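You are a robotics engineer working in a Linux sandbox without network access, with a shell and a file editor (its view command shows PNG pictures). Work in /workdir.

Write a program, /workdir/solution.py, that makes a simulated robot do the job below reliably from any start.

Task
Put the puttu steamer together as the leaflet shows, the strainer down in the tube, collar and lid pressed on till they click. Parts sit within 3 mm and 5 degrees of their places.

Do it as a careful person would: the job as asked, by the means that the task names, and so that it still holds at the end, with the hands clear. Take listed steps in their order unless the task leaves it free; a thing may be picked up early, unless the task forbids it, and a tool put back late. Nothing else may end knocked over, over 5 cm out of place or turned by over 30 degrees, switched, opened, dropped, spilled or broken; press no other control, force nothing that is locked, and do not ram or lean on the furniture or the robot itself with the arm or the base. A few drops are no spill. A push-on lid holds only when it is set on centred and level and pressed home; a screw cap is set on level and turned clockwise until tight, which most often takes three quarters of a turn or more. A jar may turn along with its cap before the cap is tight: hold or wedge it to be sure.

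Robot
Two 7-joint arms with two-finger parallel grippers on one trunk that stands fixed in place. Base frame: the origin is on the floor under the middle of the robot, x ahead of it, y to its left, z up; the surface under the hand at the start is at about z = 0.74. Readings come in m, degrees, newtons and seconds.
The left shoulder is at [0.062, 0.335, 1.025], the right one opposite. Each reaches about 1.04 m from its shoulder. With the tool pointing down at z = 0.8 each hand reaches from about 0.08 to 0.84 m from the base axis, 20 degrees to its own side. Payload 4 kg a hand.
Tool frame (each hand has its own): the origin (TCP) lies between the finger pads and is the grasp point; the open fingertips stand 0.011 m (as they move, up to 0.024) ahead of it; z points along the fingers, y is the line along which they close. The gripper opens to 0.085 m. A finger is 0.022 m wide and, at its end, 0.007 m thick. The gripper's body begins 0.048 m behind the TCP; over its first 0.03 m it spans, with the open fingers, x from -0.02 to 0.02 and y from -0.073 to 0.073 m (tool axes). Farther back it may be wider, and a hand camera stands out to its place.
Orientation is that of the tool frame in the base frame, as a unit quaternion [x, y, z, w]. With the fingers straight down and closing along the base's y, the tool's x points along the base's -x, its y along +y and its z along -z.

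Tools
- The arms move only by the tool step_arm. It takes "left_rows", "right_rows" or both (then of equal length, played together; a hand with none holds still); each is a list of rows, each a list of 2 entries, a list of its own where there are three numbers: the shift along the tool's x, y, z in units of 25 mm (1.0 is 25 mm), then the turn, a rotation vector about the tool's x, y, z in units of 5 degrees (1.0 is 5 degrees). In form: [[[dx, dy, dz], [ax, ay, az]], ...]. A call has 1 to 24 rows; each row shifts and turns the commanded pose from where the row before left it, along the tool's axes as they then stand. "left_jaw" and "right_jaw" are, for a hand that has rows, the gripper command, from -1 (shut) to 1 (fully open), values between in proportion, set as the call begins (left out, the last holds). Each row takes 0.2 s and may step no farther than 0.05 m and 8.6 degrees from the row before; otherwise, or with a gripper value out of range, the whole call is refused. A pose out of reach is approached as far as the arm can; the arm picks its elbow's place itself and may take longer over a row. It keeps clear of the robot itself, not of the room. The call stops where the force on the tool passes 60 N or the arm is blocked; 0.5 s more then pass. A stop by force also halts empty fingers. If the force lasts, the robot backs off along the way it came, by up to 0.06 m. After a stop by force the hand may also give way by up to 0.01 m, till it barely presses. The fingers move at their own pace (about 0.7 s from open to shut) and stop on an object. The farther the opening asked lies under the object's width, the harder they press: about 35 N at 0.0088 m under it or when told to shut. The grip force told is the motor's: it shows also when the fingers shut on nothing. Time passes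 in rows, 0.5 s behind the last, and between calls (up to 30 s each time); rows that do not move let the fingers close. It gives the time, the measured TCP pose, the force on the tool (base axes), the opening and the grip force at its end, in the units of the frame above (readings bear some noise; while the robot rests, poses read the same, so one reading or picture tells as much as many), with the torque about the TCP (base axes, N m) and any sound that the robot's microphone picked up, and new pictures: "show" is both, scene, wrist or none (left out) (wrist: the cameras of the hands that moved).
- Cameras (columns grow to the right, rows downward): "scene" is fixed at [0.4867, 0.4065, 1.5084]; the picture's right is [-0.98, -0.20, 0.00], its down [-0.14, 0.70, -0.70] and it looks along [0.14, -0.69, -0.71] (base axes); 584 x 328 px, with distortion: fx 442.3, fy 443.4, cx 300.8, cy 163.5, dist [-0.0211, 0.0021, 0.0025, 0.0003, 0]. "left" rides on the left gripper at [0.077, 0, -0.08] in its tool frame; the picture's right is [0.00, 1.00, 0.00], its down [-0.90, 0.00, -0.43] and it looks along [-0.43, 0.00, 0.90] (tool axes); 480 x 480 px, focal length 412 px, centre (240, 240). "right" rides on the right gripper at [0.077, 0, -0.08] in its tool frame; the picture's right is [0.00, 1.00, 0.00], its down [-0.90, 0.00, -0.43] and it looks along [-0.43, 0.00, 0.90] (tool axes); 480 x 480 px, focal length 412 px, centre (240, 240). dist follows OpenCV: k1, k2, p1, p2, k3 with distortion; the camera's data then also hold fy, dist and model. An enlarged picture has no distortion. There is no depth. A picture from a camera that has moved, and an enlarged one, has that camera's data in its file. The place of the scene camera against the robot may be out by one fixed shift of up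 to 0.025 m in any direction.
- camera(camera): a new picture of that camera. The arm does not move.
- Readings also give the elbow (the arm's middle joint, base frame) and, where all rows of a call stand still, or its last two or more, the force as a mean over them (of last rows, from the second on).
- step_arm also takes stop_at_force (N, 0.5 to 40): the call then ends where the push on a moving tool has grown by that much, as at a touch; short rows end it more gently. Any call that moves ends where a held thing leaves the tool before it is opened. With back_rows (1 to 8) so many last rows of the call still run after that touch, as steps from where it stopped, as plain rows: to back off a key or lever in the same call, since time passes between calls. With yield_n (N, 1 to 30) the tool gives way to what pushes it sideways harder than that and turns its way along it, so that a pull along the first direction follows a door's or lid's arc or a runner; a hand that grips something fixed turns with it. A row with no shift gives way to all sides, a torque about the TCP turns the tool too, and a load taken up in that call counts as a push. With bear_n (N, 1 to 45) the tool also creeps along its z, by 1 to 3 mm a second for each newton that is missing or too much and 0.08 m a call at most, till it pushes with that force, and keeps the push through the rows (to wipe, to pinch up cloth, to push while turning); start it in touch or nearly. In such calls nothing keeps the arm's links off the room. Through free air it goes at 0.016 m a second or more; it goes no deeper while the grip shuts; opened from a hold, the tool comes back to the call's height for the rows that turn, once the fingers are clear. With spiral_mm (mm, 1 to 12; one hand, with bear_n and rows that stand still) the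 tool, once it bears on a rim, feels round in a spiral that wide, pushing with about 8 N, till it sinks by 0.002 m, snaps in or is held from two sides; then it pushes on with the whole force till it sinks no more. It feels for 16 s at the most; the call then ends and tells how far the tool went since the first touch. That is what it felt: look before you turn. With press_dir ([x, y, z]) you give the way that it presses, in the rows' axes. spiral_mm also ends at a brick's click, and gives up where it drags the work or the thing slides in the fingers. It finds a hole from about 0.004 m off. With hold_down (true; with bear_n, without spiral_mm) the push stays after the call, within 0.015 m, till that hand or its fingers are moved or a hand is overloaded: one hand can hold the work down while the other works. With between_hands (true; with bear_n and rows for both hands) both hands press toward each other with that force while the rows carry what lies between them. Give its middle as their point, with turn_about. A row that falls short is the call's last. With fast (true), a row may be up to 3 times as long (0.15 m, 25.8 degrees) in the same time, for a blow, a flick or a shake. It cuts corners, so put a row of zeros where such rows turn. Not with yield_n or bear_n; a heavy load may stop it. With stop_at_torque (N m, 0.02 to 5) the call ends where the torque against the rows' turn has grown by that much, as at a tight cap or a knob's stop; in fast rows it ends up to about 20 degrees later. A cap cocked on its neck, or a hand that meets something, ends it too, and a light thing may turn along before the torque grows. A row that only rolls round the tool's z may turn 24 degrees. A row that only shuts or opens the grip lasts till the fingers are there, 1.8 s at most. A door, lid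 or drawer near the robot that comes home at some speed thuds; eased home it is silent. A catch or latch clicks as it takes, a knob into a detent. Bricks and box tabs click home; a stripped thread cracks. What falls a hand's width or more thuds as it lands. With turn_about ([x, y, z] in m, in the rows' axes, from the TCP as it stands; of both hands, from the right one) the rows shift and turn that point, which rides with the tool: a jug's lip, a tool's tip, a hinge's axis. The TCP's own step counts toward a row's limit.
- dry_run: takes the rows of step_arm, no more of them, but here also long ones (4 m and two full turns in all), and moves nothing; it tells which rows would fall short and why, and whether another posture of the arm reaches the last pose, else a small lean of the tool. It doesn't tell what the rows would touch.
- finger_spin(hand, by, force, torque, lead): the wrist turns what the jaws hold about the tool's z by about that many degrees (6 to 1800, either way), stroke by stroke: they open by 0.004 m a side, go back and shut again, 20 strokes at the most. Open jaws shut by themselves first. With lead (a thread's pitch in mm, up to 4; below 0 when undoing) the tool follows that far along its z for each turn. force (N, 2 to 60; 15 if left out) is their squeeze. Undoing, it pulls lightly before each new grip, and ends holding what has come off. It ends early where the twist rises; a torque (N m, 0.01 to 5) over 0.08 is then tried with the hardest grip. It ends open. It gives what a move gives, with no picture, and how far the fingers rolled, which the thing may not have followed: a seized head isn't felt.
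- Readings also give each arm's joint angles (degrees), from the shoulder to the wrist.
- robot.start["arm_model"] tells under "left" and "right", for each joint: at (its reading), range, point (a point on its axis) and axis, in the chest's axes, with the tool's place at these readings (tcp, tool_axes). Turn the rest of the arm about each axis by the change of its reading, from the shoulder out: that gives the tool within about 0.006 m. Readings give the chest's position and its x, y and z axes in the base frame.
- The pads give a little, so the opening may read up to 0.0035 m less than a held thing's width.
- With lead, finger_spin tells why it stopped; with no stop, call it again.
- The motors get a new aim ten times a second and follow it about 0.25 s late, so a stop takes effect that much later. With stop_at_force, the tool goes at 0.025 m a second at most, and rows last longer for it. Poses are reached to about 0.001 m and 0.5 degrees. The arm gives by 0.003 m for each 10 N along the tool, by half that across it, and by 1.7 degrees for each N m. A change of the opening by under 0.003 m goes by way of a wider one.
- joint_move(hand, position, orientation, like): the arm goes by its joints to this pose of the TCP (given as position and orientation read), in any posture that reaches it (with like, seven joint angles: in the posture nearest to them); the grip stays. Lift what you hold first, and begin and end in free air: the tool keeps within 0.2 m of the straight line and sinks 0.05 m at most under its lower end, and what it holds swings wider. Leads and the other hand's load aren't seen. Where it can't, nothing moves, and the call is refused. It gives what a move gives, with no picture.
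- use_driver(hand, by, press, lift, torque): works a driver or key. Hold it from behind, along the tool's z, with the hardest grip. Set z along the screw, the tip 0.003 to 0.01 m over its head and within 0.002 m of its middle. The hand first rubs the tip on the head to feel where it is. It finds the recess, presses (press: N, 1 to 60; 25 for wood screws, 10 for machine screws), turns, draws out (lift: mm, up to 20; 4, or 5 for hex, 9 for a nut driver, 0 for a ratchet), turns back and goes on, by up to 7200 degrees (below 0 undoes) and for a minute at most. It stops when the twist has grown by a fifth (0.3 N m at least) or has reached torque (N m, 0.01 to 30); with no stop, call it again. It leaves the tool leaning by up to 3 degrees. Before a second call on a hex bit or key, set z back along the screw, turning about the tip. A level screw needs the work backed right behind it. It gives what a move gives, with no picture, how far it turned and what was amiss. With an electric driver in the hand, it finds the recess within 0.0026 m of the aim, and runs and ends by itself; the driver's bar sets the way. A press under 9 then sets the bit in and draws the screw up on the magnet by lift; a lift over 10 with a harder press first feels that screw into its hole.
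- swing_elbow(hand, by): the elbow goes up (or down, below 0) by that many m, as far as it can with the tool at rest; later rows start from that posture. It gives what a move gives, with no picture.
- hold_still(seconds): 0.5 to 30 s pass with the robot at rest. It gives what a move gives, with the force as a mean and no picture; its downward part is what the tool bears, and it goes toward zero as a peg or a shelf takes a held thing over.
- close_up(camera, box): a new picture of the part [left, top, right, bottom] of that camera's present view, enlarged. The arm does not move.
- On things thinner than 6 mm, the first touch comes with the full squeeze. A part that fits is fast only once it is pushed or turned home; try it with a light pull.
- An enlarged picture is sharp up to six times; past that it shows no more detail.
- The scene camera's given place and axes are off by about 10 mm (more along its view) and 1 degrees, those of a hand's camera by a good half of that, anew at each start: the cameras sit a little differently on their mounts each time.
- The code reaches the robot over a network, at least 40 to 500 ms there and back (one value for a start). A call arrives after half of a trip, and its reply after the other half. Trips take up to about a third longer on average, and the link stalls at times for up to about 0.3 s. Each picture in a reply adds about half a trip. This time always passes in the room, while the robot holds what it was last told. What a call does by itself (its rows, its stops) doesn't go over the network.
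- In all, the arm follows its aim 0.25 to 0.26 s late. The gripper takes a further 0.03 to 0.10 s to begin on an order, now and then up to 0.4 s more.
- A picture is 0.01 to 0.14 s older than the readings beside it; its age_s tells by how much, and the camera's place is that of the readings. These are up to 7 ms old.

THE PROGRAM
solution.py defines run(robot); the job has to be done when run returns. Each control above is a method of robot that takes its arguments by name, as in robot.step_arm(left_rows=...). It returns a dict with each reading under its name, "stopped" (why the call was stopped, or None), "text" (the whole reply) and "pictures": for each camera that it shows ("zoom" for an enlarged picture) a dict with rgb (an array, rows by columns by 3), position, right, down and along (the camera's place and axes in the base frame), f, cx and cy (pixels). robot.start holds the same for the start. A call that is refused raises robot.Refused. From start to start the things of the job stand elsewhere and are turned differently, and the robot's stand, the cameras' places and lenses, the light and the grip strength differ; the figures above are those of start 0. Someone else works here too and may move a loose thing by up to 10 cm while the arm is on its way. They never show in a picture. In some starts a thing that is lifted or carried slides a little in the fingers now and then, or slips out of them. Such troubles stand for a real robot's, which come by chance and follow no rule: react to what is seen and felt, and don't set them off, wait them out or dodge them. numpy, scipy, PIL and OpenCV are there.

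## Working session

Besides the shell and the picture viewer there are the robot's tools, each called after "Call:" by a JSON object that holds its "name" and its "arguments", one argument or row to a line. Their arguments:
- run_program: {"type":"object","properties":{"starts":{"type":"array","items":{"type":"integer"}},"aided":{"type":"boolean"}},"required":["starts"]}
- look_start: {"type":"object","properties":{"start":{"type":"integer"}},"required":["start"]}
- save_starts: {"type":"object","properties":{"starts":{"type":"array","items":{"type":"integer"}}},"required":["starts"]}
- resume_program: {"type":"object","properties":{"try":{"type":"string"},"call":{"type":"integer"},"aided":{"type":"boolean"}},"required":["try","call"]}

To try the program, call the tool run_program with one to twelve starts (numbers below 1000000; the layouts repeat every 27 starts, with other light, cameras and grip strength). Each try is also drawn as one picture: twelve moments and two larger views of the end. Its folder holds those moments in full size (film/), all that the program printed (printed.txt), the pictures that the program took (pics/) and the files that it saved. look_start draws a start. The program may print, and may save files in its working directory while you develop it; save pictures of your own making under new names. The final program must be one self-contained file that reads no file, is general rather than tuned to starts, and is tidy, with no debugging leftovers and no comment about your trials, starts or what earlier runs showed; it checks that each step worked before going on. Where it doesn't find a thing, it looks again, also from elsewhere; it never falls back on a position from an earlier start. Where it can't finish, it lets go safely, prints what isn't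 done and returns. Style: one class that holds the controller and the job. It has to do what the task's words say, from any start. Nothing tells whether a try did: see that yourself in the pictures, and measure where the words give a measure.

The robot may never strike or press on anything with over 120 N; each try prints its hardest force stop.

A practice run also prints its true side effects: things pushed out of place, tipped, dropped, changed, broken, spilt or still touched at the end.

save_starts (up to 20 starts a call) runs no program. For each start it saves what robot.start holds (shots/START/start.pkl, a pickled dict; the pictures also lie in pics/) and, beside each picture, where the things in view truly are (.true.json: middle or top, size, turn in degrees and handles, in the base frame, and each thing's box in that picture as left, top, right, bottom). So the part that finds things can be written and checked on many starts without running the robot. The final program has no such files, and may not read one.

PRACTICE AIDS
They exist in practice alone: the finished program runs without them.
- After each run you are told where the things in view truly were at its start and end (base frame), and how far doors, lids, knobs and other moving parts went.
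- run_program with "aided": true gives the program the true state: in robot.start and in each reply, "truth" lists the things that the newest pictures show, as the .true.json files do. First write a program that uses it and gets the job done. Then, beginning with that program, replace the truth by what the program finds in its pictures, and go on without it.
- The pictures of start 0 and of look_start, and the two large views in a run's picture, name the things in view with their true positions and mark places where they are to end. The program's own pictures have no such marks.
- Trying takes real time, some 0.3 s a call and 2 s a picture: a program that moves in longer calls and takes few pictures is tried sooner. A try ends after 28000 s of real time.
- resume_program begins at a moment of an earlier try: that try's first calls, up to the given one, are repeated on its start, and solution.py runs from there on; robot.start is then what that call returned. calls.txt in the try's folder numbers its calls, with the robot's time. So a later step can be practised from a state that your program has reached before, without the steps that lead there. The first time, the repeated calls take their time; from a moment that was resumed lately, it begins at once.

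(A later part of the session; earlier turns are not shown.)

```bash
cd /workdir; sed -n 850,1300p core.py
```

```text
        lowest = max(foot[2] + height_of(other) for other, foot in self.places.items() if other != self.held) + hanging + 0.06
        views = []
        for (x, y, z), heading, lean in LOOKOUTS + MORE_LOOKOUTS:
            goal = (np.array([x, y, max(z, lowest)]), hand_axes(heading, lean))
            if self.route(goal, FULL_OPENING):
                self.travel(goal, None if self.held else FULL_OPENING)
                views.append(self.clear_view(name))
                yield views

    def search_steamer(self, name):
        """Looks for the steamer, by that part of it, till two lookouts agree on its place."""
        for views in self.look_around(name):
            group = self.best_group(views, name)
            if len(group) > 1:
                self.put_at(name, np.mean([f["pose"][0] for f in group], 0))
                self.handle = self.find_handle(views)
                return
        raise Setback(f"the {name} was not found")

    def state_on_counter(self, views, name):
        """The part's state (middle, yaw, tilt); the whole counter is combed unless it is seen to stand."""
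        group = self.best_group(views, name)
        places = np.reshape([f["pose"][0][:2] for f in group], (-1, 2))
        if (cdist(places, places) < 0.008).sum() <= len(places):
            places = np.array(list(product(np.arange(0.28, 0.84, 0.01), np.arange(self.wall, 0.25, 0.01))))
        states = [(x, y, self.counter + height, yaw, np.radians(tilt)) for tilt, height in [(0, height_of(name) / 2)] + PARTS[name]["rests"]
                  for yaw in np.radians(range(0, 360 if tilt % 180 else 1, 12)) for x, y in places]
        state, merit = best_state([without_strangers(view) for view in views], name, np.array(states))
        if merit < 0.27:
            raise Setback(f"the {name} was not found")
        return state

    def find_clutter(self, views):
        """Thin upright cylinders over all else on the counter: the space that stands out in nearly all views.

        From above, a wide thing seems as high as it is wide; so that it doesn't bar the hand, it counts as low.
        """
        xs, ys, zs = np.arange(0.3, 0.95, 0.01), np.arange(self.wall + 0.02, 0.3, 0.01), np.arange(0.005, 0.1, 0.01)
        points = np.stack(np.meshgrid(xs, ys, self.counter + zs, indexing="ij"), 3)
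        seen, filled = 0, 0
        for view in views:
            pixels, rays = project(view, points), points - view["place"]
            ground = view["place"] + rays * (self.counter - view["place"][2]) / rays[..., 2:]
            free = sample(view["free"], pixels) * (ground[..., 1] > self.wall) * (ground[..., 0] > 0.3)
            seen, filled = seen + free, filled + free * sample(stands_out(view), pixels)
        solid = (filled > 1) & (filled >= 0.75 * seen)
        heights = (solid * (np.cumsum(~solid, 2) < 4) * (zs + 0.005)).max(2)
        inward = cv2.distanceTransform((heights > 0).astype(np.uint8), cv2.DIST_C, 3)
        heights = np.where(cv2.dilate(inward, np.ones((9, 9))) > 3, np.minimum(heights, 0.015 * inward.clip(max=3)), heights)
        return [(xs[i], ys[j], 0.001, self.counter, self.counter + heights[i, j] - 0.004) for i, j in np.argwhere(heights)]

    def search_counter(self, name):
        """Looks for the part from all lookouts and maps what stands round it; returns its state."""
        self.go_to_middle()
        views = [self.blank_things(view, name, self.counter) for view in max(self.look_around(name), key=len, default=[])]
        state = self.state_on_counter(views, name)
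        for view in views:
            blank_part(view, name, pose_of(name, state))
        self.clutter = self.find_clutter(views)
        return state

    def held_pose(self):
        position, axes = self.hand()
        return position + axes @ self.in_hand[0], axes @ self.in_hand[1]

    def hold_at(self, pose):
        self.in_hand = seen_from(self.hand(), pose)

    def check_hold(self):
        """Measures anew how the held part sits in the fingers.

        Rings within its outline mimic a lower or tilted part, so fits that keep it high and straight win.
        """
        view, (foot, axes), part = self.look(), self.held_pose(), PARTS[self.held]
        grip, hinge = foot + axes[:, 2] * (part["tips"] + 0.005), self.hand()[1][:, 1]
        swings = [(0, 1e-4)] + [(swing, 0.05) for swing in (0, -0.1, 0.1) if part["swings"]]
        best = (-np.inf, (foot, axes))
        for slide, (swing, tilt) in product((0, 0.006, -0.006, 0.012), swings):
            guess = grip + turn(hinge * swing) @ (foot - grip) - slide * UP, turn(hinge * swing) @ axes
            found = fit(view, self.held, guess, rise=0.005, tilt=tilt)
            risen, tipped = found["pose"][0][2] - foot[2], tilt_of(axes.T @ found["pose"][1])
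            worth = found["merits"].sum() + 25 * min(risen, 0) - 0.03 * tipped
            if found["merits"][0] > 0.55 and worth > best[0]:
                best = (worth, found["pose"])
            if all(found["merits"] > (0.75, 0.4)) and abs(risen) < 0.002 and tipped < 3:
                break
        self.hold_at(best[1])

    def inspect(self, name):
        """How far the part's top is from its place on the steamer, and its tilt; None if it is not seen there."""
        if name == "strainer":
            self.locate("tube")
        view, seat, mouth = self.look(), self.seat_of(name), self.mouth_of(name)
        if name == "strainer":
            fits = [fit(view, name, (seat, LEVEL), rise=1e-4, tilt=0.05)]
            fits = [f for f in fits if f["merits"][1] > 0.55]
        else:
            guesses = [seat] + [place for level, within in ((seat[2], 0.12), (mouth[2], 0.03))
                                for place in ring_places(view, name, level, seat, within, 2)]
            fits = [fit(view, name, (guess, LEVEL), off=0.006, rise=0.005, tilt=0.1) for guess in guesses]
            fits = [f for f in fits if f["merits"][0] > 0.55 and f["merits"][1] > 0.4]
        if not fits:
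            return None
        foot, axes = max(fits, key=lambda f: f["merits"].sum())["pose"]
        self.places[name] = foot + (axes[:, 2] - UP) * height_of(name)
        if name != "strainer" and foot[2] < seat[2] + 0.005 and tilt_of(axes) < 4:
            self.put_at("pot", foot)
        return self.places[name] - self.seat_of(name), 0 if name == "strainer" else tilt_of(axes)

    # ---- the job ----

    def hand_pose_for(self, foot, heading=None):
        """The hand's pose that has the held part upright with its foot there."""
        axes, axis = self.hand()[1], self.held_pose()[1][:, 2]
        axes = turn(np.cross(axis, UP)) @ axes
        if heading is not None:
            axes = turn(np.radians(heading - heading_of(axes)) * UP) @ axes
        return foot - axes @ self.in_hand[0], axes

    def reach_for(self, name, axes, back):
        """Brings the open fingers round the part, looking on the way; returns whether it stayed where it was."""
        part = PARTS[name]
        near = 0.008 + (height_of(name) - part["tips"]) * back[2] + 0.6 * part["width"] * np.hypot(*back[:2])
        self.travel(grasp_pose(name, self.places[name] + 0.085 * back, axes), part["opening"])
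        off = self.locate(name)
        if off == np.inf:
            del self.places[name]
            return False
        for out in (near + 0.004, near, near):
            goal = grasp_pose(name, self.places[name] + out * back, axes)
            if off < 0.008 and abs((goal[0] - self.hand()[0]) @ axes[:, 1]) + 0.2 * np.linalg.norm(goal[0] - self.hand()[0]) > 0.002:
                self.move(goal)
                off = self.locate(name)
        if off > 0.008:
            return False
        touched = self.move(grasp_pose(name, self.places[name], axes), step=0.004, stop_at_force=4)
        if touched or 0.005 < self.locate(name) < np.inf:
            self.shift(0.05 * back)
            return False
        return True

    def grip(self, name, pose, width, tolerance=0.004):
        """Shuts the fingers on the part, which has that pose and width; returns whether they hold it."""
        opening = self.now["right_width"]
        self.set_fingers(0)
        if abs(self.now["right_width"] - width) > tolerance:
            self.set_fingers(opening)
            return False
        self.held, self.grip_width = name, self.now["right_width"]
        self.hold_at(pose)
        if name in self.sighted:
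            self.sighted_before.append(self.sighted.pop(name))
        return True

    def stand_up(self, name, state):
        """Takes the fallen part from the counter and puts it down upright."""
        width, clutter = PARTS[name]["across"][0], self.clutter
        opening = min(width + 0.024, FULL_OPENING)
        for _ in range(3):
            grasp, back = self.plan_lift(name, pose_of(name, state), opening)
            self.clutter = clutter + [(x, y, 0, self.counter, z) for x, y, z, _ in part_balls(name, pose_of(name, state))]
            self.travel((grasp[0] + 0.085 * back, grasp[1]), opening)
            self.clutter = clutter
            closer, merit = best_state([self.blank_things(self.look(), name, self.counter + 0.04)], name, state[None])
            off, state = closer[:3] - state[:3], closer
            if merit < 0.18 or np.linalg.norm(off) < 0.006:
                break
        if merit < 0.18:
            raise Setback(f"the {name} does not lie where it was seen")
        touched = self.move(*[(grasp[0] + off + out * back, grasp[1]) for out in (0.06, 0)], step=0.005, stop_at_force=3)
        gripped = not touched and self.grip(name, pose_of(name, state), width, tolerance=0.7 * width)
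        self.shift(0.07 * back, step=0.01)
        if not gripped:
            raise Setback(f"the fallen {name} could not be gripped")
        self.put_down()

    def take(self, name):
        """Picks the part up from the counter; returns the heading for setting it in."""
        for _ in range(6):
            if name not in self.places:
                state = self.search_counter(name)
                if state[4]:
                    self.stand_up(name, state)
                    continue
                self.put_at(name, state)
            axes, back, set_heading = self.plan(name)
            if self.reach_for(name, axes, back):
                gripped = self.grip(name, (self.places[name], LEVEL), PARTS[name]["width"])
                self.shift(0.05 * back, step=0.015)
                if gripped:
                    self.check_hold()
                    return set_heading
        raise Setback(f"the {name} could not be taken")

    def find_mouth(self, name, heading):
        """Carries the part to where the camera sees the mouth that it goes into, and measures both."""
        base = PARTS[name]["on"]
        for _ in range(4):
            axes = self.hand_pose_for(0, heading)[1]
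            self.travel(self.hand_pose_for(self.stand_off(name, axes), heading))
            self.check_hold()
            off = self.locate(base)
            if off < 0.015:
                return
            if off == np.inf:
                self.search_steamer(base)
        raise Setback(f"the {base} is not to be seen")

    def centre_over(self, point):
        """Brings the held part's foot over the point; corrections are halved, as part of each miss is chance."""
        self.move(self.hand_pose_for(point + 0.015 * UP), step=0.02)
        self.check_hold()
        for share in (0.7, 0.5, 0.5):
            foot = self.held_pose()[0]
            self.move(self.hand_pose_for(np.r_[(foot + share * (point - foot))[:2], point[2] + 0.004]), step=0.01)
            self.check_hold()
            if np.linalg.norm((self.held_pose()[0] - point)[:2]) < 0.001:
                break

    def lower_in(self, name):
        """Lowers the held part and, once it has entered, pushes it on; returns how far short of its seat it ends."""
        mouth, seat, clicks = self.mouth_of(name), self.seat_of(name), PARTS[name]["clicks"]
        touched = self.shift((seat[2] - 0.008 - self.held_pose()[0][2]) * UP, step=0.003, stop_at_force=3)
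        self.check_hold()
        level = self.held_pose()[0][2]
        if not touched:
            return np.inf
        if level < mouth[2] - 0.0025 and (self.clicks < 1 if clicks else level > seat[2] + 0.003):
            self.shift(-0.024 * UP, step=0.0011, stop_at_force=14 if clicks else 9)
            self.check_hold()
        return self.held_pose()[0][2] - seat[2]

    def set_in(self, name, heading):
        """Brings the held part onto its seat; where it catches on the rim, it tries again, later a little to the side."""
        self.clicks = 0
        for side in [0, 0] + [0.0016 * turn(angle * UP)[0] for angle in np.radians([0, 180, 60, 240, 120, 300])]:
            self.find_mouth(name, heading)
            mouth = self.mouth_of(name)
            self.centre_over(mouth + side)
            if -0.009 < self.lower_in(name) < 0.007 or PARTS[name]["clicks"] and self.clicks > 0:
                self.let_go(room=min(0.012, 0.4 * self.grip_width))
                return
            self.shift((mouth[2] + 0.015 - self.held_pose()[0][2]) * UP, step=0.01)
        raise Setback(f"the {name} does not go in")

    def let_go(self, room=0.012):
        """Opens the fingers by that much and lifts them off the part."""
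        top, self.held = part_balls(self.held, self.held_pose())[:, 2].max(), None
        self.set_fingers(self.grip_width + room)
        self.shift((max(top - self.hand()[0][2], 0) + 0.045) * UP, step=0.015)

    def put_down(self):
        """Stands what the hand holds on the counter; what it can't turn upright it lays down handier for the next go."""
        if not self.held:
            return
        name, standing = self.held, self.plan_landing(upright=True)
        landing = standing or self.plan_landing(upright=False)
        if landing is None:
            raise Setback(f"there is no room to put the {name} down")
        self.travel((landing[0] + 0.04 * UP, landing[1]))
        self.move((landing[0] - 0.004 * UP, landing[1]), step=0.003, stop_at_force=2)
        self.places.pop(name, None)
        if standing:
            self.put_at(name, self.held_pose()[0])
        self.let_go(room=0.03)

    def hover(self, name, foot):
        """Brings the open fingers above the part whose foot is there, on the steamer; returns the hand's axes."""
        def above(axes):
            return grasp_pose(name, foot + 0.06 * UP, axes)
        axes = hand_axes(self.best_heading(10, lambda axes: [above(axes)])[1], 10)
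        self.travel(above(axes), PARTS[name]["opening"])
        return axes

    def grip_on_steamer(self, name):
        foot = self.places[name]
        touched = self.move(grasp_pose(name, foot, self.hover(name, foot)), step=0.004, stop_at_force=4)
        if touched or not self.grip(name, (foot, LEVEL), PARTS[name]["width"]):
            self.shift(0.05 * UP, step=0.015)
            raise Setback(f"the {name} could not be gripped on the steamer")

    def press_on(self, name, *forces):
        """Presses on the part's top with the fingertips, with one steady force after the other."""
        top, span = np.r_[self.seat_of(name)[:2], self.places[name][2] + height_of(name)], PARTS[name]["span"]
        axes = hand_axes(self.best_heading(5, lambda axes: [touch_pose(top + 0.035 * UP, axes, span)])[1], 5)
        self.travel(touch_pose(top + 0.035 * UP, axes, span), span)
        self.move(touch_pose(top + 0.004 * UP, axes, span), step=0.004, look=False, stop_at_force=3)
        for force in forces:
            self.call("step_arm", right_rows=[STILL] * 12, bear_n=force, press_dir=(axes.T @ -UP).tolist())
        self.shift(0.045 * UP, step=0.015, look=False)

    def holds_fast(self, name):
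        """Tries the part with a light pull: if it is fast, what carries it comes along, or it clicks when it is set back."""
        unloaded = self.upward_force()
        self.grip_on_steamer(name)
        self.shift(0.004 * UP, step=0.001, look=False)
        weight = unloaded - self.upward_force()
        self.clicks = 0
        self.shift(-0.009 * UP, step=0.001, stop_at_force=2)
        self.let_go()
        return weight > 1.2 or self.clicks > 0

    def make_fast(self, name):
        """Checks that the part sits in its place and has clicked if it should; presses on it till it has."""
        clicks = PARTS[name]["clicks"]
        for presses, force in enumerate([20, 26, 32, 0] if clicks else [8, 0]):
            seen = self.inspect(name)
            if seen is None:
                raise Setback(f"the {name} is not seen on the steamer")
            aside, above, tilt = np.linalg.norm(seen[0][:2]), seen[0][2], seen[1]
            if aside < 0.006 and above < 0.003 and tilt < 4:
                if not clicks or self.clicks > 0 or presses and self.holds_fast(name):
                    return
            if not force or aside > 0.008:
                break
            self.press_on(name, LIGHT_PUSH, force, LIGHT_PUSH)
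            self.hover(name, self.seat_of(name))
        if not (clicks and self.holds_fast(name)):
            self.grip_on_steamer(name)
            self.shift((self.mouth_of(name)[2] + 0.02 - self.places[name][2]) * UP, step=0.005)
        raise Setback(f"the {name} is not home")

    def is_on_steamer(self, name):
        """After a setback, frees the hand and tells whether the part has ended up on the steamer."""
        if self.held:
            self.put_down()
            return False
        self.hover(name, self.seat_of(name))
        if self.inspect(name):
            return True
        self.places.pop(name, None)
        return False

    def put_in_place(self, name):
        for attempt in range(ATTEMPTS):
            try:
                if attempt == 0 or not self.is_on_steamer(name):
                    self.set_in(name, self.take(name))
                self.make_fast(name)
                self.done.append(name)
                self.clutter = []
                self.put_at(name, self.places["tube" if name == "strainer" else name])
                return
            except Setback as setback:
                print(setback)
        raise Setback(f"giving up on the {name}")

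    def settle(self):
        """A jolt can pop a part loose in its seat; under a light push on the lid it clicks in again."""
        for _ in range(3):
            self.clicks = 0
            self.press_on("lid", LIGHT_PUSH, LIGHT_PUSH + 1)
            if self.clicks >= 0:
                return
        raise Setback("the collar or the lid keeps popping loose")

    def let_down(self):
        """Lowers what the hand still holds till it touches something, and lets go."""
        if self.held:
            self.shift((self.counter - self.hand()[0][2]) * UP, step=0.005, stop_at_force=2)
            self.let_go()

    def withdraw(self):
        if self.places:
            self.travel((MIDDLE + 0.08 * UP, hand_axes(0, 35)))

    def assemble(self):
        try:
            self.get_ready()
            self.survey()
            for name in STEPS:
                self.put_in_place(name)
            self.settle()
        except Setback as setback:
            print(setback)
        for last_step in (self.put_down, self.let_down, self.withdraw):
            try:
                last_step()
            except Setback as setback:
                print(setback)
        if self.done != STEPS:
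            print("not done:", ", ".join(STEPS[len(self.done):]))


def run(robot):
    SteamerAssembler(robot).assemble()
```

```bash
cd /workdir; cat dev/t39.py; cd dev; OMP_NUM_THREADS=1 timeout 200 python3 t39.py | tail -40; cat ../mk.sh; cat tail.py; ls ../runs | tail -5
```

```text
import glob,re,pickle,numpy as np
for d in sorted(sum([glob.glob(f'/workdir/runs/{a}_start*') for a in ('014','015','016','017','022','023','024','025','026')],[])):
    try: T=open(d+'/dev.txt').read().split('\n')
    except FileNotFoundError: continue
    if not any('slipped' in l for l in T) or any('DROP' in l for l in T): continue
    L=pickle.load(open(d+'/log.pkl','rb')); n=0
    for l in T:
        m=re.match(r'\[(\d+)\]',l)
        if m: n=int(m.group(1))
        if l.startswith('PRINT') and 'slipped' in l:
            name=l.split()[2]; r=L[n]['reply']; p=np.array(r['right_position'])
            after=[x['truth'][name] for x in L[n:n+14] if name in x['truth'] and x['truth'][name]['t']>=r['t']]
            pot=L[n]['truth']['pot']; a=np.radians(pot['yaw']); c=np.array(pot['centre'][:2])-np.array([[np.cos(a),-np.sin(a)],[np.sin(a),np.cos(a)]])@(.018,.0385)
            rows=len(L[n]['args'].get('right_rows',[])); st=re.findall(r'row (\d+)',r['stopped'] or '')
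            if after:
                e=after[-1]; o=f"moved {np.hypot(*(np.array(e['centre'][:2])-p[:2]))*100:3.0f}cm tilt {e['tilt']} at {e['centre']}"
            else: o='unseen'
            print(d.split('/')[-1],f"{name:8s} row {st}/{rows} hand z {p[2]:.2f} from pot {np.hypot(*(p[:2]-c))*100:3.0f}cm",o)
014_start9 lid      row []/6 hand z 0.84 from pot  19cm moved   0cm tilt 0 at [0.573, -0.375, 0.759]
015_start11 tube     row ['6']/6 hand z 0.94 from pot  23cm moved  22cm tilt 0 at [0.497, -0.202, 0.998]
015_start11 strainer row ['6']/6 hand z 0.93 from pot  15cm moved  11cm tilt 99 at [0.644, 0.057, 0.756]
015_start23 lid      row ['7']/20 hand z 1.06 from pot  26cm moved  26cm tilt 0 at [0.557, -0.163, 1.006]
015_start9 lid      row ['8']/16 hand z 1.09 from pot  19cm moved   8cm tilt 133 at [0.536, -0.449, 0.76]
022_start32 lid      row []/6 hand z 0.84 from pot  23cm moved   1cm tilt 0 at [0.649, -0.372, 0.759]
022_start34 strainer row ['6']/6 hand z 0.93 from pot  20cm moved  10cm tilt 99 at [0.538, -0.047, 0.756]
022_start34 strainer row ['6']/6 hand z 0.92 from pot  37cm moved   9cm tilt 99 at [0.408, -0.036, 0.756]
022_start38 lid      row ['16']/16 hand z 1.11 from pot   6cm moved  24cm tilt 133 at [0.529, 0.04, 0.02]
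023_start33 collar   row ['7']/13 hand z 0.94 from pot  17cm moved   4cm tilt 0 at [0.535, -0.439, 0.752]
024_start44 strainer row ['6']/6 hand z 0.93 from pot  19cm moved   0cm tilt 0 at [0.395, -0.095, 0.801]
024_start44 lid      row ['7']/16 hand z 1.04 from pot  19cm moved   5cm tilt 0 at [0.611, -0.303, 0.759]
024_start44 lid      row ['6']/6 hand z 0.84 from pot  14cm moved   2cm tilt 0 at [0.605, -0.292, 0.759]
024_start45 tube     row ['9']/15 hand z 1.07 from pot  10cm moved   9cm tilt 0 at [0.699, -0.179, 0.817]
024_start47 tube     row ['6']/6 hand z 0.94 from pot  17cm moved   0cm tilt 0 at [0.67, -0.002, 0.817]
024_start47 tube     row ['6']/6 hand z 0.94 from pot  17cm moved   0cm tilt 0 at [0.671, 0.0, 0.817]
024_start49 tube     row ['6']/6 hand z 0.94 from pot  22cm moved   0cm tilt 0 at [0.582, -0.023, 0.817]
025_start48 strainer row ['6']/6 hand z 0.92 from pot  22cm moved   0cm tilt 0 at [0.477, -0.022, 0.801]
025_start51 tube     row ['6']/6 hand z 0.94 from pot  15cm moved   0cm tilt 0 at [0.668, -0.014, 0.817]
025_start51 lid      row ['6']/6 hand z 0.84 from pot  25cm moved   1cm tilt 0 at [0.575, -0.38, 0.759]
026_start61 strainer row ['6']/6 hand z 0.92 from pot  20cm moved   0cm tilt 0 at [0.474, -0.119, 0.801]
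026_start61 lid      row ['8']/16 hand z 1.01 from pot  17cm moved   4cm tilt 0 at [0.653, -0.419, 0.759]
026_start61 lid      row []/6 hand z 0.84 from pot  20cm moved   2cm tilt 0 at [0.631, -0.419, 0.759]
026_start62 tube     row ['6']/6 hand z 0.94 from pot  17cm moved   0cm tilt 0 at [0.679, -0.134, 0.817]
026_start62 lid      row ['9']/16 hand z 1.06 from pot  14cm moved   8cm tilt 0 at [0.75, -0.462, 0.759]
026_start64 strainer row ['14']/16 hand z 1.19 from pot   8cm moved  21cm tilt 99 at [0.39, -0.02, 0.756]
026_start65 strainer row ['15']/15 hand z 1.19 from pot   7cm moved  31cm tilt 99 at [0.204, -0.321, 0.756]
#!/bin/bash
cd /workdir; cat core.py dev/tail.py > solution.py; python3 -m py_compile solution.py


# ======== development logging (not part of the final program) ========
import pickle as _pickle, time as _time, traceback as _tb, functools as _ft
_LOG, _TRUE, _OUT = [], {}, open("dev.txt", "w")
_KEYS = {"steamer pot": "pot", "steamer tube": "tube", "strainer": "strainer", "rubber collar": "collar", "steamer lid": "lid"}
np.set_printoptions(precision=1, suppress=True, linewidth=200)
def _p(*a):
    print(*a, file=_OUT, flush=True)
def _truth(r):
    for t in r.get("truth") or []:
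        for k, n in _KEYS.items():
            if t["name"].endswith(k): _TRUE[n] = dict(t, t=r.get("t"))
def _cmp(name, pose):
    t = _TRUE.get(name)
    s = f"foot {pose[0] * 1000} tilt {tilt_of(pose[1]):.1f}"
    if not t: return s
    c = np.array(t["centre"], float)
    if name == "pot": c -= Rotation.from_euler("z", t["yaw"], degrees=True).apply([0.018, 0.0385, 0])
    return s + f" | err {(pose[0] + pose[1][:, 2] * height_of(name) / 2 - c) * 1000} tt {t['tilt']}"
_STD = ("t", "stopped", "text", "pictures", "truth", "chest position", "chest axes", "right joints allow a turn about the tool's z of", "left joints allow a turn about the tool's z of")
class _Spy:
    def __init__(s, robot): s._r = robot; s.start = robot.start; s.Refused = robot.Refused; s.n = 0; _truth(robot.start); _LOG.append(dict(tag="start", reply=dict(robot.start), truth=dict(_TRUE), pic=robot.start["pictures"].get("right")))
    def __getattr__(s, name):
        def f(**k):
            r = getattr(s._r, name)(**k); s.n += 1; _truth(r)
            _LOG.append(dict(tag=f"{name[:4]}", args=k, reply=dict(r), truth=dict(_TRUE), pic=next(iter(r["pictures"].values()), None)))
            kk = " ".join(f"{a.replace('right_', '').replace('stop_at_force', 'saf')}={len(b) if a.endswith('rows') else np.round(b, 2).tolist() if isinstance(b, (list, float)) else b}" for a, b in k.items() if a not in ("hand", "show", "like", "orientation"))
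            extra = [l[:150] for l in r["text"].split("\n") if l and not l.startswith(("left_", "right_", "t:", "chest", "truth", "right joints allow", "left joints allow", "stops so far", "stopped"))]
            if "right_position" in r:
                st = r["stopped"] or ""
                st = "touch" + st[14:17] if "changed by as much" in st else st[:170]
                _p(f"[{s.n}] t={r['t']} {name.replace('step_arm', '')} {kk} p={np.array(r['right_position']) * 1000} F={np.array(r['right_force'])} w={r['right_width'] * 1000:.1f}", "STOP " + st if st else "", *extra)
            return r
        return f
def _wrap(name, after):
    if not hasattr(SteamerAssembler, name): return
    g = getattr(SteamerAssembler, name)
    def h(self, *a, **k):
        t0 = _time.process_time(); r = g(self, *a, **k)
        _p("    ", name, after(self, r, *a), f"({_time.process_time() - t0:.1f}s)" if _time.process_time() - t0 > 1 else ""); return r
    setattr(SteamerAssembler, name, h)
_last = {}
_fit0 = fit
def fit(*a, **k):
    r = _fit0(*a, **k); _last[r["name"]] = r; return r
_wrap("survey", lambda s, r: f"mount {s.mount_error[:3] * 1000} {np.degrees(s.mount_error[3:]).round(2).tolist()} counter {s.counter:.4f} wall {s.wall:.3f} handle {np.degrees(np.arctan2(s.handle[1], s.handle[0])):.0f}\n" + "\n".join(f"        {n} " + _cmp(n, (p, LEVEL)) for n, p in s.places.items()))
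_wrap("plan", lambda s, r, n, *a: f"{n} heading {heading_of(r[0]):.0f} lean {180 - tilt_of(r[0]):.0f} slant {np.degrees(np.arccos(r[1][2])):.0f} set {r[2]:.0f}")
_wrap("locate", lambda s, r, n, *a: f"{n} None" if r == np.inf else f"{n} off {r * 1000:.1f} " + _cmp(n, (s.places[n], LEVEL)))
_m = lambda n: f" m {(_last[n]['merits'] * 100).astype(int)} sh {(_last[n]['shown'] * 100).astype(int)}"
_wrap("check_hold", lambda s, r, *a: f"{s.in_hand[0] * 1000} " + _cmp(s.held, s.held_pose()) + _m(s.held))
_wrap("travel", lambda s, r, *a: f"q={np.round(s.now['right_joint angles'])} elbow y {s.now['right_elbow'][1]}")
_wrap("inspect", lambda s, r, n: f"{n} " + ("None" if r is None else f"d={r[0] * 1000} tilt {r[1]:.1f} " + _cmp(n, (s.places[n], LEVEL))) + f" clicks {s.clicks}" + _m(n))
_wrap("lower_in", lambda s, r, n: f"{n} short {r * 1000:.1f}")
_wrap("press_on", lambda s, r, n, *f: f"{n} force {max(f)}")
_wrap("holds_fast", lambda s, r, n: f"{n} {r}")
_wrap("upward_force", lambda s, r: f"{r}")
_wrap("route", lambda s, r, *a: "None" if r is None else " ".join(str(np.round(w[0] * 1000).astype(int)) for w in r))
_wrap("search_steamer", lambda s, r, n: f"{n} " + _cmp(n, (s.places[n], LEVEL)))
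_wrap("search_counter", lambda s, r, n: f"{n} yaw {np.degrees(r[3]):.0f} clutter {len(s.clutter)} " + _cmp(n, pose_of(n, r)))
_hl = lambda a: f"heading {heading_of(a):.0f} lean {np.degrees(np.arctan2(a[2, 0], -a[2, 2])):.0f}"
_wrap("plan_lift", lambda s, r, n, *a: f"{n} {r[0][0] * 1000} {_hl(r[0][1])} back {r[1]}")
_wrap("plan_landing", lambda s, r, *a: "None" if r is None else f"{r[0] * 1000} {_hl(r[1])} tilt {tilt_of(r[1] @ s.in_hand[1]):.0f}")
_bs0 = best_state
def best_state(*a):
    r = _bs0(*a); _p("     best_state", a[1], len(a[0]), len(a[2]), r[0][:3] * 1000, np.degrees(r[0][3:]), f"{r[1]:.2f}"); return r
_print = print
def print(*a, **k):
    if "file" not in k: _p("PRINT", *a)
    _print(*a, **k)
_self = []
_wrap("get_ready", lambda s, r: _self.append(s))
#EXTRA#
_run0 = run
def run(robot):
    try:
        _run0(_Spy(robot))
    except Exception:
        _p(_tb.format_exc()); print(_tb.format_exc()[-200:])

    finally:
        _p("END", {n: (t["centre"], t["tilt"]) for n, t in _TRUE.items()})
        _pickle.dump(_LOG, open("log.pkl", "wb"))
026_start63
026_start64
026_start65
026_start66
026_start67
```

```bash
cd /workdir; cat dev/t10.py; cat dev/sum.py; cat dev/ed.py; cat dev/seg.sh; ls shots | head -40 | tr '\n' ' '
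```

```text
from off import *
import time,json,pickle
# plan every layout from the true places
for i in range(27):
    r=Rb(); r.start=pickle.load(open(f'/workdir/shots/{i}/start.pkl','rb')); s=SteamerAssembler(r); th={}
    for c in ['scene','left','right']:
        for t in json.load(open(f'/workdir/shots/{i}/pics/000_{c}.true.json'))['things']: th[t['name']]=t
    for k,n in {"steamer pot": "pot", "steamer tube": "tube", "strainer": "strainer", "rubber collar": "collar", "steamer lid": "lid"}.items():
        t=[t for m,t in th.items() if m.endswith(k)]
        if not t: continue
        t=t[0]; c=np.array(t['centre']); c[2]=.74
        if n=='pot': c-=turn(np.radians(t['yaw'])*UP)@(.018,.0385,0); s.handle=turn(np.radians(t['yaw']+55)*UP)[:,0]
        s.places[n]=c
    st=[t for m,t in th.items() if m.endswith('ball stem')]
    s.wall=(st[0]['centre'][1] if st else .068)-.568+.012
    o=f'{i:2d}'; t0=time.time()
    for n in STEPS:
        if n in s.places:
            try: a,b,h=s.plan(n); o+=f" | {n[:3]} h{heading_of(a):4.0f} l{180-tilt_of(a):2.0f} s{np.degrees(np.arccos(b[2])):2.0f} set{h:4.0f}"
            except Setback as e: o+=' | FAIL '+n
        s.places[n]=s.seat_of(n); s.done.append(n)
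    print(o,f'{time.time()-t0:.1f}s')
import sys,glob,re,ast,numpy as np
# one line per run: outcome from truth + notable events
for d in sorted(glob.glob(f'/workdir/runs/{sys.argv[1]}_start*'),key=lambda x:int(x.split('start')[1])):
    try: T=open(d+'/dev.txt').read().split('\n')
    except FileNotFoundError: continue
    ev=[]; n=0
    for l in T:
        m=re.match(r'\[(\d+)\]',l)
        if m: n=m.group(1)
        if 'heard:' in l: ev.append(f"{n}:{l.split('heard: ')[1]}")
        if l.startswith('PRINT'): ev.append(f"{n}:!{l[6:60]}")
        if 'Error' in l: ev.append(l[:60])
        w=l.split()
        if w[:1]==['plan']: ev.append('|'+w[1][:3].upper()+f"{w[3]}/{w[5]}")
        if w[:1]==['locate'] and (w[2]=='None' or float(w[3])>3): ev.append(f"{n}:loc-{w[1][:3]}-{w[2] if w[2]=='None' else w[3]}")
        if w[:1]==['lower_in']: ev.append(f"in{w[3]}")
        if w[:1]==['press_on']: ev.append(f"press{w[3]}")
        if w[:1]==['holds_fast']: ev.append(f"pull{w[2]}")
        if w[:1]==['inspect'] and w[2]=='None': ev.append(f"{n}:unseen")
        if w[:1]==['search_steamer']: ev.append(f"{n}:search")
        if w[:1]==['DROP']: ev.append(f"{n}:DROP")
        if w[:1]==['search_counter']: ev.append(f"{n}:comb(t{w[w.index('tilt')+1]})")
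        if w[:1]==['plan_lift']: ev.append(f"lift{w[w.index('heading')+1]}/{w[w.index('lean')+1]}")
        if w[:1]==['plan_landing']: ev.append("landNone" if w[1]=='None' else f"land{w[w.index('heading')+1]}/{w[w.index('lean')+1]}t{w[w.index('tilt')+1]}")
        if 'saf=9' in l: ev.append('push')
        if w[:1]==['is_home'] and w[2]=='False': ev.append(f"{n}:nothome(c{w[4]})")
    e=[l for l in T if l.startswith('END')]; ok='?'
    if e:
        E=ast.literal_eval(e[0][4:]); Z=dict(collar=.850,tube=.922,strainer=.927,lid=1.005)
        ok='OK ' if all(k in E and abs(E[k][0][2]-z)<.0021 and E[k][1]<3 and np.hypot(*np.subtract(E[k][0][:2],E['collar'][0][:2]))<.0031 for k,z in Z.items()) else 'BAD'
    print(d.split('start')[1],ok,' '.join(ev))
class Ed:
    def __init__(s,f='/workdir/core.py'): s.f=f; s.s=open(f).read()
    def rep(s,a,b,n=1):
        assert s.s.count(a)==n,(a,s.s.count(a)); s.s=s.s.replace(a,b)
    def between(s,a,b,new):
        i=s.s.index(a); j=s.s.index(b,i); s.s=s.s[:i]+new+s.s[j:]
    def save(s): open(s.f,'w').write(s.s)
#!/bin/bash
# seg.sh run from to : log lines of calls from..to
awk -v a=$2 -v b=$3 '/^\[/{n=substr($1,2)+0} n>=a&&n<=b' /workdir/runs/$1/dev.txt | sed 's/check_hold/hold/; s/  */ /g; s/\[ /[/g; s/ \]/]/g; s/rows=/r/' | cut -c1-${4:-150}
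0 1 10 11 12 13 14 15 16 17 18 19 2 20 21 22 23 24 25 26 3 4 5 6 7 8 9 
```

```bash
cd /workdir; cp core.py solution.py; python3 -m py_compile solution.py && echo ok; cp core.py dev/core_v026.py
```

```text
ok
```

Call:
{"name": "run_program", "arguments": {
  "starts": [100,101,102,103,104,105,106,107,108,109]
}}

```text
start 100: the program ran to its end; ended at 214 s after 67 calls; force stops 0; side effects: none; picture: runs/027_start100/film.png
truly, at the start (base frame, m): round-bellied steamer pot middle [0.636, -0.265, 0.795], turned -95.0 degrees; steamer tube middle [0.655, -0.095, 0.817], turned 49.0 degrees; long-stemmed strainer middle [0.508, -0.116, 0.801], turned 1.0 degrees; red rubber collar middle [0.426, -0.427, 0.752], turned 68.0 degrees; black-knobbed steamer lid middle [0.558, -0.433, 0.759], turned -168.0 degrees; brass ball stem middle [0.574, 0.018, 0.779], turned 90.0 degrees; flat brass ring middle [0.554, 0.108, 0.747], turned -90.0 degrees; cotton wick middle [0.699, 0.026, 0.761], turned -129.0 degrees; cotton wick middle [0.699, 0.074, 0.761], turned -176.0 degrees; tall vase stem middle [0.594, 0.198, 0.785], turned 90.0 degrees; cotton wick middle [0.699, 0.122, 0.761], turned 137.0 degrees; cotton wick middle [0.749, 0.026, 0.761], turned 59.0 degrees; cotton wick middle [0.749, 0.074, 0.761], turned 12.0 degrees; steel wick tray middle [0.724, 0.098, 0.744], turned -90.0 degrees; cotton wick middle [0.699, 0.17, 0.761], turned 90.0 degrees; cotton wick middle [0.749, 0.122, 0.761], turned -35.0 degrees
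truly, at the end (base frame, m): round-bellied steamer pot middle [0.636, -0.265, 0.795], turned -95.0 degrees; steamer tube middle [0.599, -0.243, 0.922], turned 59.0 degrees; long-stemmed strainer middle [0.599, -0.244, 0.927], turned 11.0 degrees; red rubber collar middle [0.599, -0.242, 0.85], turned 77.0 degrees; black-knobbed steamer lid middle [0.599, -0.243, 1.005], turned -159.0 degrees; pointed brass finial middle [0.529, 0.293, 0.772], turned 90.0 degrees; brass bell collar middle [0.544, 0.453, 0.75], turned -90.0 degrees; tall vase stem middle [0.594, 0.198, 0.785], turned 90.0 degrees; brass lamp foot middle [0.654, 0.323, 0.778], turned 90.0 degrees; three-cup oil dish middle [0.557, 0.608, 0.754], turned -90.0 degrees; flat brass ring middle [0.554, 0.108, 0.747], turned -90.0 degrees; five-cup oil dish middle [0.703, 0.518, 0.754], turned -90.0 degrees; cotton wick middle [0.699, 0.17, 0.761], turned 90.0 degrees

start 101: the program ran to its end; ended at 265 s after 84 calls; force stops 0; side effects: none; picture: runs/027_start101/film.png
truly, at the start (base frame, m): round-bellied steamer pot middle [0.713, -0.19, 0.795], turned -88.0 degrees; steamer tube middle [0.671, -0.007, 0.817], turned -2.0 degrees; long-stemmed strainer middle [0.513, -0.196, 0.801], turned -52.0 degrees; red rubber collar middle [0.586, -0.375, 0.752], turned -140.0 degrees; black-knobbed steamer lid middle [0.703, -0.407, 0.759], turned -122.0 degrees; brass ball stem middle [0.674, 0.068, 0.779], turned 90.0 degrees; flat brass ring middle [0.654, 0.158, 0.747], turned -90.0 degrees; cotton wick middle [0.799, 0.076, 0.761], turned -129.0 degrees; tall vase stem middle [0.694, 0.248, 0.785], turned 90.0 degrees; cotton wick middle [0.799, 0.124, 0.761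], turned -176.0 degrees; cotton wick middle [0.799, 0.172, 0.761], turned 137.0 degrees; cotton wick middle [0.849, 0.076, 0.761], turned 59.0 degrees
truly, at the end (base frame, m): round-bellied steamer pot middle [0.713, -0.19, 0.795], turned -88.0 degrees; steamer tube middle [0.672, -0.173, 0.922], turned 5.0 degrees; long-stemmed strainer middle [0.673, -0.173, 0.927], turned -38.0 degrees; red rubber collar middle [0.673, -0.173, 0.85], turned -131.0 degrees; black-knobbed steamer lid middle [0.672, -0.173, 1.005], turned -88.0 degrees; pointed brass finial middle [0.629, 0.343, 0.772], turned 90.0 degrees; tall vase stem middle [0.694, 0.248, 0.785], turned 90.0 degrees; brass bell collar middle [0.644, 0.503, 0.75], turned -90.0 degrees; brass lamp foot middle [0.754, 0.373, 0.778], turned 90.0 degrees; flat brass ring middle [0.654, 0.158, 0.747], turned -90.0 degrees
the tube slipped out of the fingers

start 102: the program ran to its end; ended at 235 s after 71 calls; force stops 0; side effects: none; picture: runs/027_start102/film.png
truly, at the start (base frame, m): round-bellied steamer pot middle [0.634, -0.219, 0.795], turned -90.0 degrees; steamer tube middle [0.427, -0.111, 0.817], turned -121.0 degrees; long-stemmed strainer middle [0.478, -0.022, 0.801], turned -23.0 degrees; red rubber collar middle [0.449, -0.349, 0.752], turned -37.0 degrees; black-knobbed steamer lid middle [0.637, -0.035, 0.759], turned -37.0 degrees; brass ball stem middle [0.574, 0.068, 0.779], turned 90.0 degrees; flat brass ring middle [0.554, 0.158, 0.747], turned -90.0 degrees
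truly, at the end (base frame, m): round-bellied steamer pot middle [0.633, -0.219, 0.795], turned -90.0 degrees; steamer tube middle [0.594, -0.201, 0.922], turned -108.0 degrees; long-stemmed strainer middle [0.594, -0.201, 0.927], turned -9.0 degrees; red rubber collar middle [0.594, -0.2, 0.85], turned -24.0 degrees; black-knobbed steamer lid middle [0.594, -0.201, 1.005], turned -24.0 degrees; pointed brass finial middle [0.529, 0.343, 0.772], turned 90.0 degrees; tall vase stem middle [0.594, 0.248, 0.785], turned 90.0 degrees; brass lamp foot middle [0.654, 0.373, 0.778], turned 90.0 degrees; flat brass ring middle [0.554, 0.158, 0.747], turned -90.0 degrees; cotton wick middle [0.699, 0.22, 0.761], turned 90.0 degrees; cotton wick middle [0.699, 0.172, 0.761], turned 137.0 degrees; brass ball stem middle [0.574, 0.068, 0.779], turned 90.0 degrees; cotton wick middle [0.749, 0.22, 0.761], turned -82.0 degrees

start 103: the program ran to its end; ended at 238 s after 70 calls; force stops 0; side effects: none; picture: runs/027_start103/film.png
truly, at the start (base frame, m): round-bellied steamer pot middle [0.733, -0.226, 0.795], turned -93.0 degrees; steamer tube middle [0.582, -0.025, 0.817], turned 19.0 degrees; long-stemmed strainer middle [0.515, -0.187, 0.801], turned -45.0 degrees; red rubber collar middle [0.507, -0.335, 0.752], turned 89.0 degrees; black-knobbed steamer lid middle [0.814, -0.039, 0.759], turned -81.0 degrees; brass ball stem middle [0.674, 0.068, 0.779], turned 90.0 degrees; flat brass ring middle [0.654, 0.158, 0.747], turned -90.0 degrees; tall vase stem middle [0.694, 0.248, 0.785], turned 90.0 degrees
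truly, at the end (base frame, m): round-bellied steamer pot middle [0.733, -0.226, 0.795], turned -93.0 degrees; steamer tube middle [0.694, -0.205, 0.922], turned 30.0 degrees; long-stemmed strainer middle [0.693, -0.205, 0.927], turned -34.0 degrees; red rubber collar middle [0.694, -0.204, 0.85], turned 100.0 degrees; black-knobbed steamer lid middle [0.694, -0.205, 1.005], turned -85.0 degrees; pointed brass finial middle [0.629, 0.343, 0.772], turned 90.0 degrees; tall vase stem middle [0.694, 0.248, 0.785], turned 90.0 degrees; brass lamp foot middle [0.754, 0.373, 0.778], turned 90.0 degrees; flat brass ring middle [0.654, 0.158, 0.747], turned -90.0 degrees

start 104: the program ran to its end; ended at 268 s after 81 calls; force stops 0; side effects: none; picture: runs/027_start104/film.png
truly, at the start (base frame, m): round-bellied steamer pot middle [0.596, -0.182, 0.795], turned -91.0 degrees; steamer tube middle [0.714, -0.018, 0.817], turned -130.0 degrees; long-stemmed strainer middle [0.579, -0.03, 0.801], turned -53.0 degrees; red rubber collar middle [0.513, -0.39, 0.752], turned 172.0 degrees; black-knobbed steamer lid middle [0.626, -0.419, 0.759], turned -109.0 degrees; brass ball stem middle [0.574, 0.068, 0.779], turned 90.0 degrees; flat brass ring middle [0.554, 0.158, 0.747], turned -90.0 degrees; tall vase stem middle [0.594, 0.248, 0.785], turned 90.0 degrees; cotton wick middle [0.699, 0.076, 0.761], turned -129.0 degrees; cotton wick middle [0.699, 0.124, 0.761], turned -176.0 degrees; cotton wick middle [0.699, 0.172, 0.761], turned 137.0 degrees; cotton wick middle [0.749, 0.076, 0.761], turned 59.0 degrees; steel wick tray middle [0.724, 0.148, 0.744], turned -90.0 degrees; cotton wick middle [0.699, 0.22, 0.761], turned 90.0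 degrees; cotton wick middle [0.749, 0.124, 0.761], turned 12.0 degrees; cotton wick middle [0.749, 0.172, 0.761], turned -35.0 degrees
truly, at the end (base frame, m): round-bellied steamer pot middle [0.596, -0.182, 0.795], turned -91.0 degrees; steamer tube middle [0.557, -0.162, 0.922], turned -127.0 degrees; long-stemmed strainer middle [0.556, -0.162, 0.927], turned -30.0 degrees; red rubber collar middle [0.557, -0.162, 0.85], turned -171.0 degrees; black-knobbed steamer lid middle [0.557, -0.162, 1.005], turned -61.0 degrees; pointed brass finial middle [0.529, 0.343, 0.772], turned 90.0 degrees; tall vase stem middle [0.594, 0.248, 0.785], turned 90.0 degrees; brass bell collar middle [0.544, 0.503, 0.75], turned -90.0 degrees; brass lamp foot middle [0.654, 0.373, 0.778], turned 90.0 degrees; flat brass ring middle [0.554, 0.158, 0.747], turned -90.0 degrees; cotton wick middle [0.699, 0.22, 0.761], turned 90.0 degrees; cotton wick middle [0.699, 0.172, 0.761], turned 137.0 degrees; brass ball stem middle [0.574, 0.068, 0.779], turned 90.0 degrees; cotton wick middle [0.749, 0.22, 0.761], turned -82.0 degrees; five-cup oil dish middle [0.703, 0.568, 0.754], turned -90.0 degrees

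start 105: the program ran to its end; ended at 235 s after 78 calls; force stops 0; side effects: none; picture: runs/027_start105/film.png
truly, at the start (base frame, m): round-bellied steamer pot middle [0.628, -0.161, 0.795], turned -90.0 degrees; steamer tube middle [0.667, -0.015, 0.817], turned -105.0 degrees; long-stemmed strainer middle [0.377, -0.077, 0.801], turned -123.0 degrees; red rubber collar middle [0.425, -0.345, 0.752], turned 17.0 degrees; black-knobbed steamer lid middle [0.584, -0.391, 0.759], turned 145.0 degrees; brass ball stem middle [0.574, 0.068, 0.779], turned 90.0 degrees; flat brass ring middle [0.554, 0.158, 0.747], turned -90.0 degrees
truly, at the end (base frame, m): round-bellied steamer pot middle [0.628, -0.161, 0.795], turned -90.0 degrees; steamer tube middle [0.588, -0.142, 0.922], turned -85.0 degrees; long-stemmed strainer middle [0.588, -0.142, 0.927], turned -102.0 degrees; red rubber collar middle [0.588, -0.142, 0.85], turned 85.0 degrees; black-knobbed steamer lid middle [0.588, -0.142, 1.005], turned 165.0 degrees; pointed brass finial middle [0.529, 0.343, 0.772], turned 90.0 degrees; tall vase stem middle [0.594, 0.248, 0.785], turned 90.0 degrees; brass bell collar middle [0.544, 0.503, 0.75], turned -90.0 degrees; brass lamp foot middle [0.654, 0.373, 0.778], turned 90.0 degrees; flat brass ring middle [0.554, 0.158, 0.747], turned -90.0 degrees; cotton wick middle [0.699, 0.22, 0.761], turned 90.0 degrees; cotton wick middle [0.699, 0.172, 0.761], turned 137.0 degrees; brass ball stem middle [0.574, 0.068, 0.779], turned 90.0 degrees; cotton wick middle [0.749, 0.22, 0.761], turned -82.0 degrees

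start 106: the program ran to its end; ended at 247 s after 75 calls; force stops 0; side effects: none; picture: runs/027_start106/film.png
truly, at the start (base frame, m): round-bellied steamer pot middle [0.641, -0.18, 0.795], turned -90.0 degrees; steamer tube middle [0.607, -0.025, 0.817], turned 75.0 degrees; long-stemmed strainer middle [0.4, 0.01, 0.801], turned 5.0 degrees; red rubber collar middle [0.526, -0.353, 0.752], turned 179.0 degrees; black-knobbed steamer lid middle [0.687, -0.378, 0.759], turned -45.0 degrees; brass ball stem middle [0.574, 0.068, 0.779], turned 90.0 degrees; flat brass ring middle [0.554, 0.158, 0.747], turned -90.0 degrees
truly, at the end (base frame, m): round-bellied steamer pot middle [0.64, -0.179, 0.795], turned -92.0 degrees; steamer tube middle [0.601, -0.159, 0.922], turned 93.0 degrees; long-stemmed strainer middle [0.601, -0.159, 0.927], turned 23.0 degrees; red rubber collar middle [0.601, -0.159, 0.85], turned -163.0 degrees; black-knobbed steamer lid middle [0.601, -0.159, 1.005], turned -27.0 degrees; tall vase stem middle [0.594, 0.248, 0.785], turned 90.0 degrees; brass lamp foot middle [0.654, 0.373, 0.778], turned 90.0 degrees; flat brass ring middle [0.554, 0.158, 0.747], turned -90.0 degrees; cotton wick middle [0.699, 0.22, 0.761], turned 90.0 degrees; cotton wick middle [0.699, 0.172, 0.761], turned 137.0 degrees; brass ball stem middle [0.574, 0.068, 0.779], turned 90.0 degrees; cotton wick middle [0.749, 0.22, 0.761], turned -82.0 degrees

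start 107: the program ran to its end; ended at 224 s after 78 calls; force stops 0; side effects: none; picture: runs/027_start107/film.png
truly, at the start (base frame, m): round-bellied steamer pot middle [0.617, -0.226, 0.795], turned -94.0 degrees; steamer tube middle [0.61, -0.064, 0.817], turned -79.0 degrees; long-stemmed strainer middle [0.425, -0.06, 0.801], turned 15.0 degrees; red rubber collar middle [0.412, -0.274, 0.752], turned 172.0 degrees; black-knobbed steamer lid middle [0.64, -0.402, 0.759], turned -147.0 degrees; brass ball stem middle [0.574, 0.068, 0.779], turned 90.0 degrees; flat brass ring middle [0.554, 0.158, 0.747], turned -90.0 degrees; tall vase stem middle [0.594, 0.248, 0.785], turned 90.0 degrees; cotton wick middle [0.699, 0.076, 0.761], turned -129.0 degrees; cotton wick middle [0.699, 0.124, 0.761], turned -176.0 degrees
truly, at the end (base frame, m): round-bellied steamer pot middle [0.616, -0.226, 0.795], turned -94.0 degrees; steamer tube middle [0.578, -0.204, 0.922], turned -66.0 degrees; long-stemmed strainer middle [0.578, -0.203, 0.927], turned 28.0 degrees; red rubber collar middle [0.578, -0.204, 0.85], turned -130.0 degrees; black-knobbed steamer lid middle [0.578, -0.204, 1.005], turned -134.0 degrees; tall vase stem middle [0.594, 0.248, 0.785], turned 90.0 degrees; flat brass ring middle [0.554, 0.158, 0.747], turned -90.0 degrees; cotton wick middle [0.699, 0.22, 0.761], turned 90.0 degrees; cotton wick middle [0.699, 0.172, 0.761], turned 137.0 degrees; brass ball stem middle [0.574, 0.068, 0.779], turned 90.0 degrees; cotton wick middle [0.749, 0.22, 0.761], turned -82.0 degrees

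start 108: the program ran to its end; ended at 218 s after 65 calls; force stops 0; side effects: none; picture: runs/027_start108/film.png
truly, at the start (base frame, m): round-bellied steamer pot middle [0.662, -0.197, 0.795], turned -96.0 degrees; steamer tube middle [0.701, -0.034, 0.817], turned 52.0 degrees; long-stemmed strainer middle [0.553, -0.022, 0.801], turned 170.0 degrees; red rubber collar middle [0.609, -0.411, 0.752], turned 132.0 degrees; black-knobbed steamer lid middle [0.777, -0.36, 0.759], turned 12.0 degrees; brass bell collar middle [0.594, 0.503, 0.75], turned -90.0 degrees; three-cup oil dish middle [0.607, 0.658, 0.754], turned -90.0 degrees; pointed brass finial middle [0.579, 0.343, 0.772], turned 90.0 degrees; brass lamp foot middle [0.704, 0.373, 0.778], turned 90.0 degrees; five-cup oil dish middle [0.753, 0.568, 0.754], turned -90.0 degrees; tall vase stem middle [0.644, 0.248, 0.785], turned 90.0 degrees
truly, at the end (base frame, m): round-bellied steamer pot middle [0.662, -0.197, 0.795], turned -96.0 degrees; steamer tube middle [0.626, -0.174, 0.922], turned 69.0 degrees; red rubber collar middle [0.625, -0.173, 0.85], turned 178.0 degrees; black-knobbed steamer lid middle [0.626, -0.174, 1.005], turned -17.0 degrees; brass bell collar middle [0.594, 0.503, 0.75], turned -90.0 degrees; three-cup oil dish middle [0.607, 0.658, 0.754], turned -90.0 degrees; pointed brass finial middle [0.579, 0.343, 0.772], turned 90.0 degrees; brass lamp foot middle [0.704, 0.373, 0.778], turned 90.0 degrees; five-cup oil dish middle [0.753, 0.568, 0.754], turned -90.0 degrees; tall vase stem middle [0.644, 0.248, 0.785], turned 90.0 degrees

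start 109: the program ran to its end; ended at 401 s after 112 calls; force stops 0; side effects: none; picture: runs/027_start109/film.png
truly, at the start (base frame, m): round-bellied steamer pot middle [0.622, -0.192, 0.795], turned -91.0 degrees; steamer tube middle [0.441, -0.133, 0.817], turned -59.0 degrees; long-stemmed strainer middle [0.551, -0.018, 0.801], turned 158.0 degrees; red rubber collar middle [0.732, -0.413, 0.752], turned -4.0 degrees; black-knobbed steamer lid middle [0.561, -0.349, 0.759], turned 57.0 degrees; brass ball stem middle [0.574, 0.068, 0.779], turned 90.0 degrees; flat brass ring middle [0.554, 0.158, 0.747], turned -90.0 degrees; cotton wick middle [0.699, 0.076, 0.761], turned -129.0 degrees; cotton wick middle [0.699, 0.124, 0.761], turned -176.0 degrees; tall vase stem middle [0.594, 0.248, 0.785], turned 90.0 degrees; cotton wick middle [0.699, 0.172, 0.761], turned 137.0 degrees; cotton wick middle [0.749, 0.076, 0.761], turned 59.0 degrees; cotton wick middle [0.749, 0.124, 0.761], turned 12.0 degrees; steel wick tray middle [0.724, 0.148, 0.744], turned -90.0 degrees; cotton wick middle [0.699, 0.22, 0.761], turned 90.0 degrees; cotton wick middle [0.749, 0.172, 0.761], turned -35.0 degrees
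truly, at the end (base frame, m): round-bellied steamer pot middle [0.622, -0.192, 0.795], turned -91.0 degrees; steamer tube middle [0.583, -0.172, 0.922], turned -40.0 degrees; long-stemmed strainer middle [0.582, -0.171, 0.927], turned -6.0 degrees; red rubber collar middle [0.583, -0.173, 0.85], turned 51.0 degrees; black-knobbed steamer lid middle [0.583, -0.172, 1.005], turned 77.0 degrees; tall vase stem middle [0.594, 0.248, 0.785], turned 90.0 degrees; brass lamp foot middle [0.654, 0.373, 0.778], turned 90.0 degrees; flat brass ring middle [0.554, 0.158, 0.747], turned -90.0 degrees; cotton wick middle [0.699, 0.22, 0.761], turned 90.0 degrees; cotton wick middle [0.699, 0.172, 0.761], turned 137.0 degrees; brass ball stem middle [0.574, 0.068, 0.779], turned 90.0 degrees; cotton wick middle [0.749, 0.22, 0.761], turned -82.0 degrees
the strainer slipped out of the fingers
the strainer slipped out of the fingers
```

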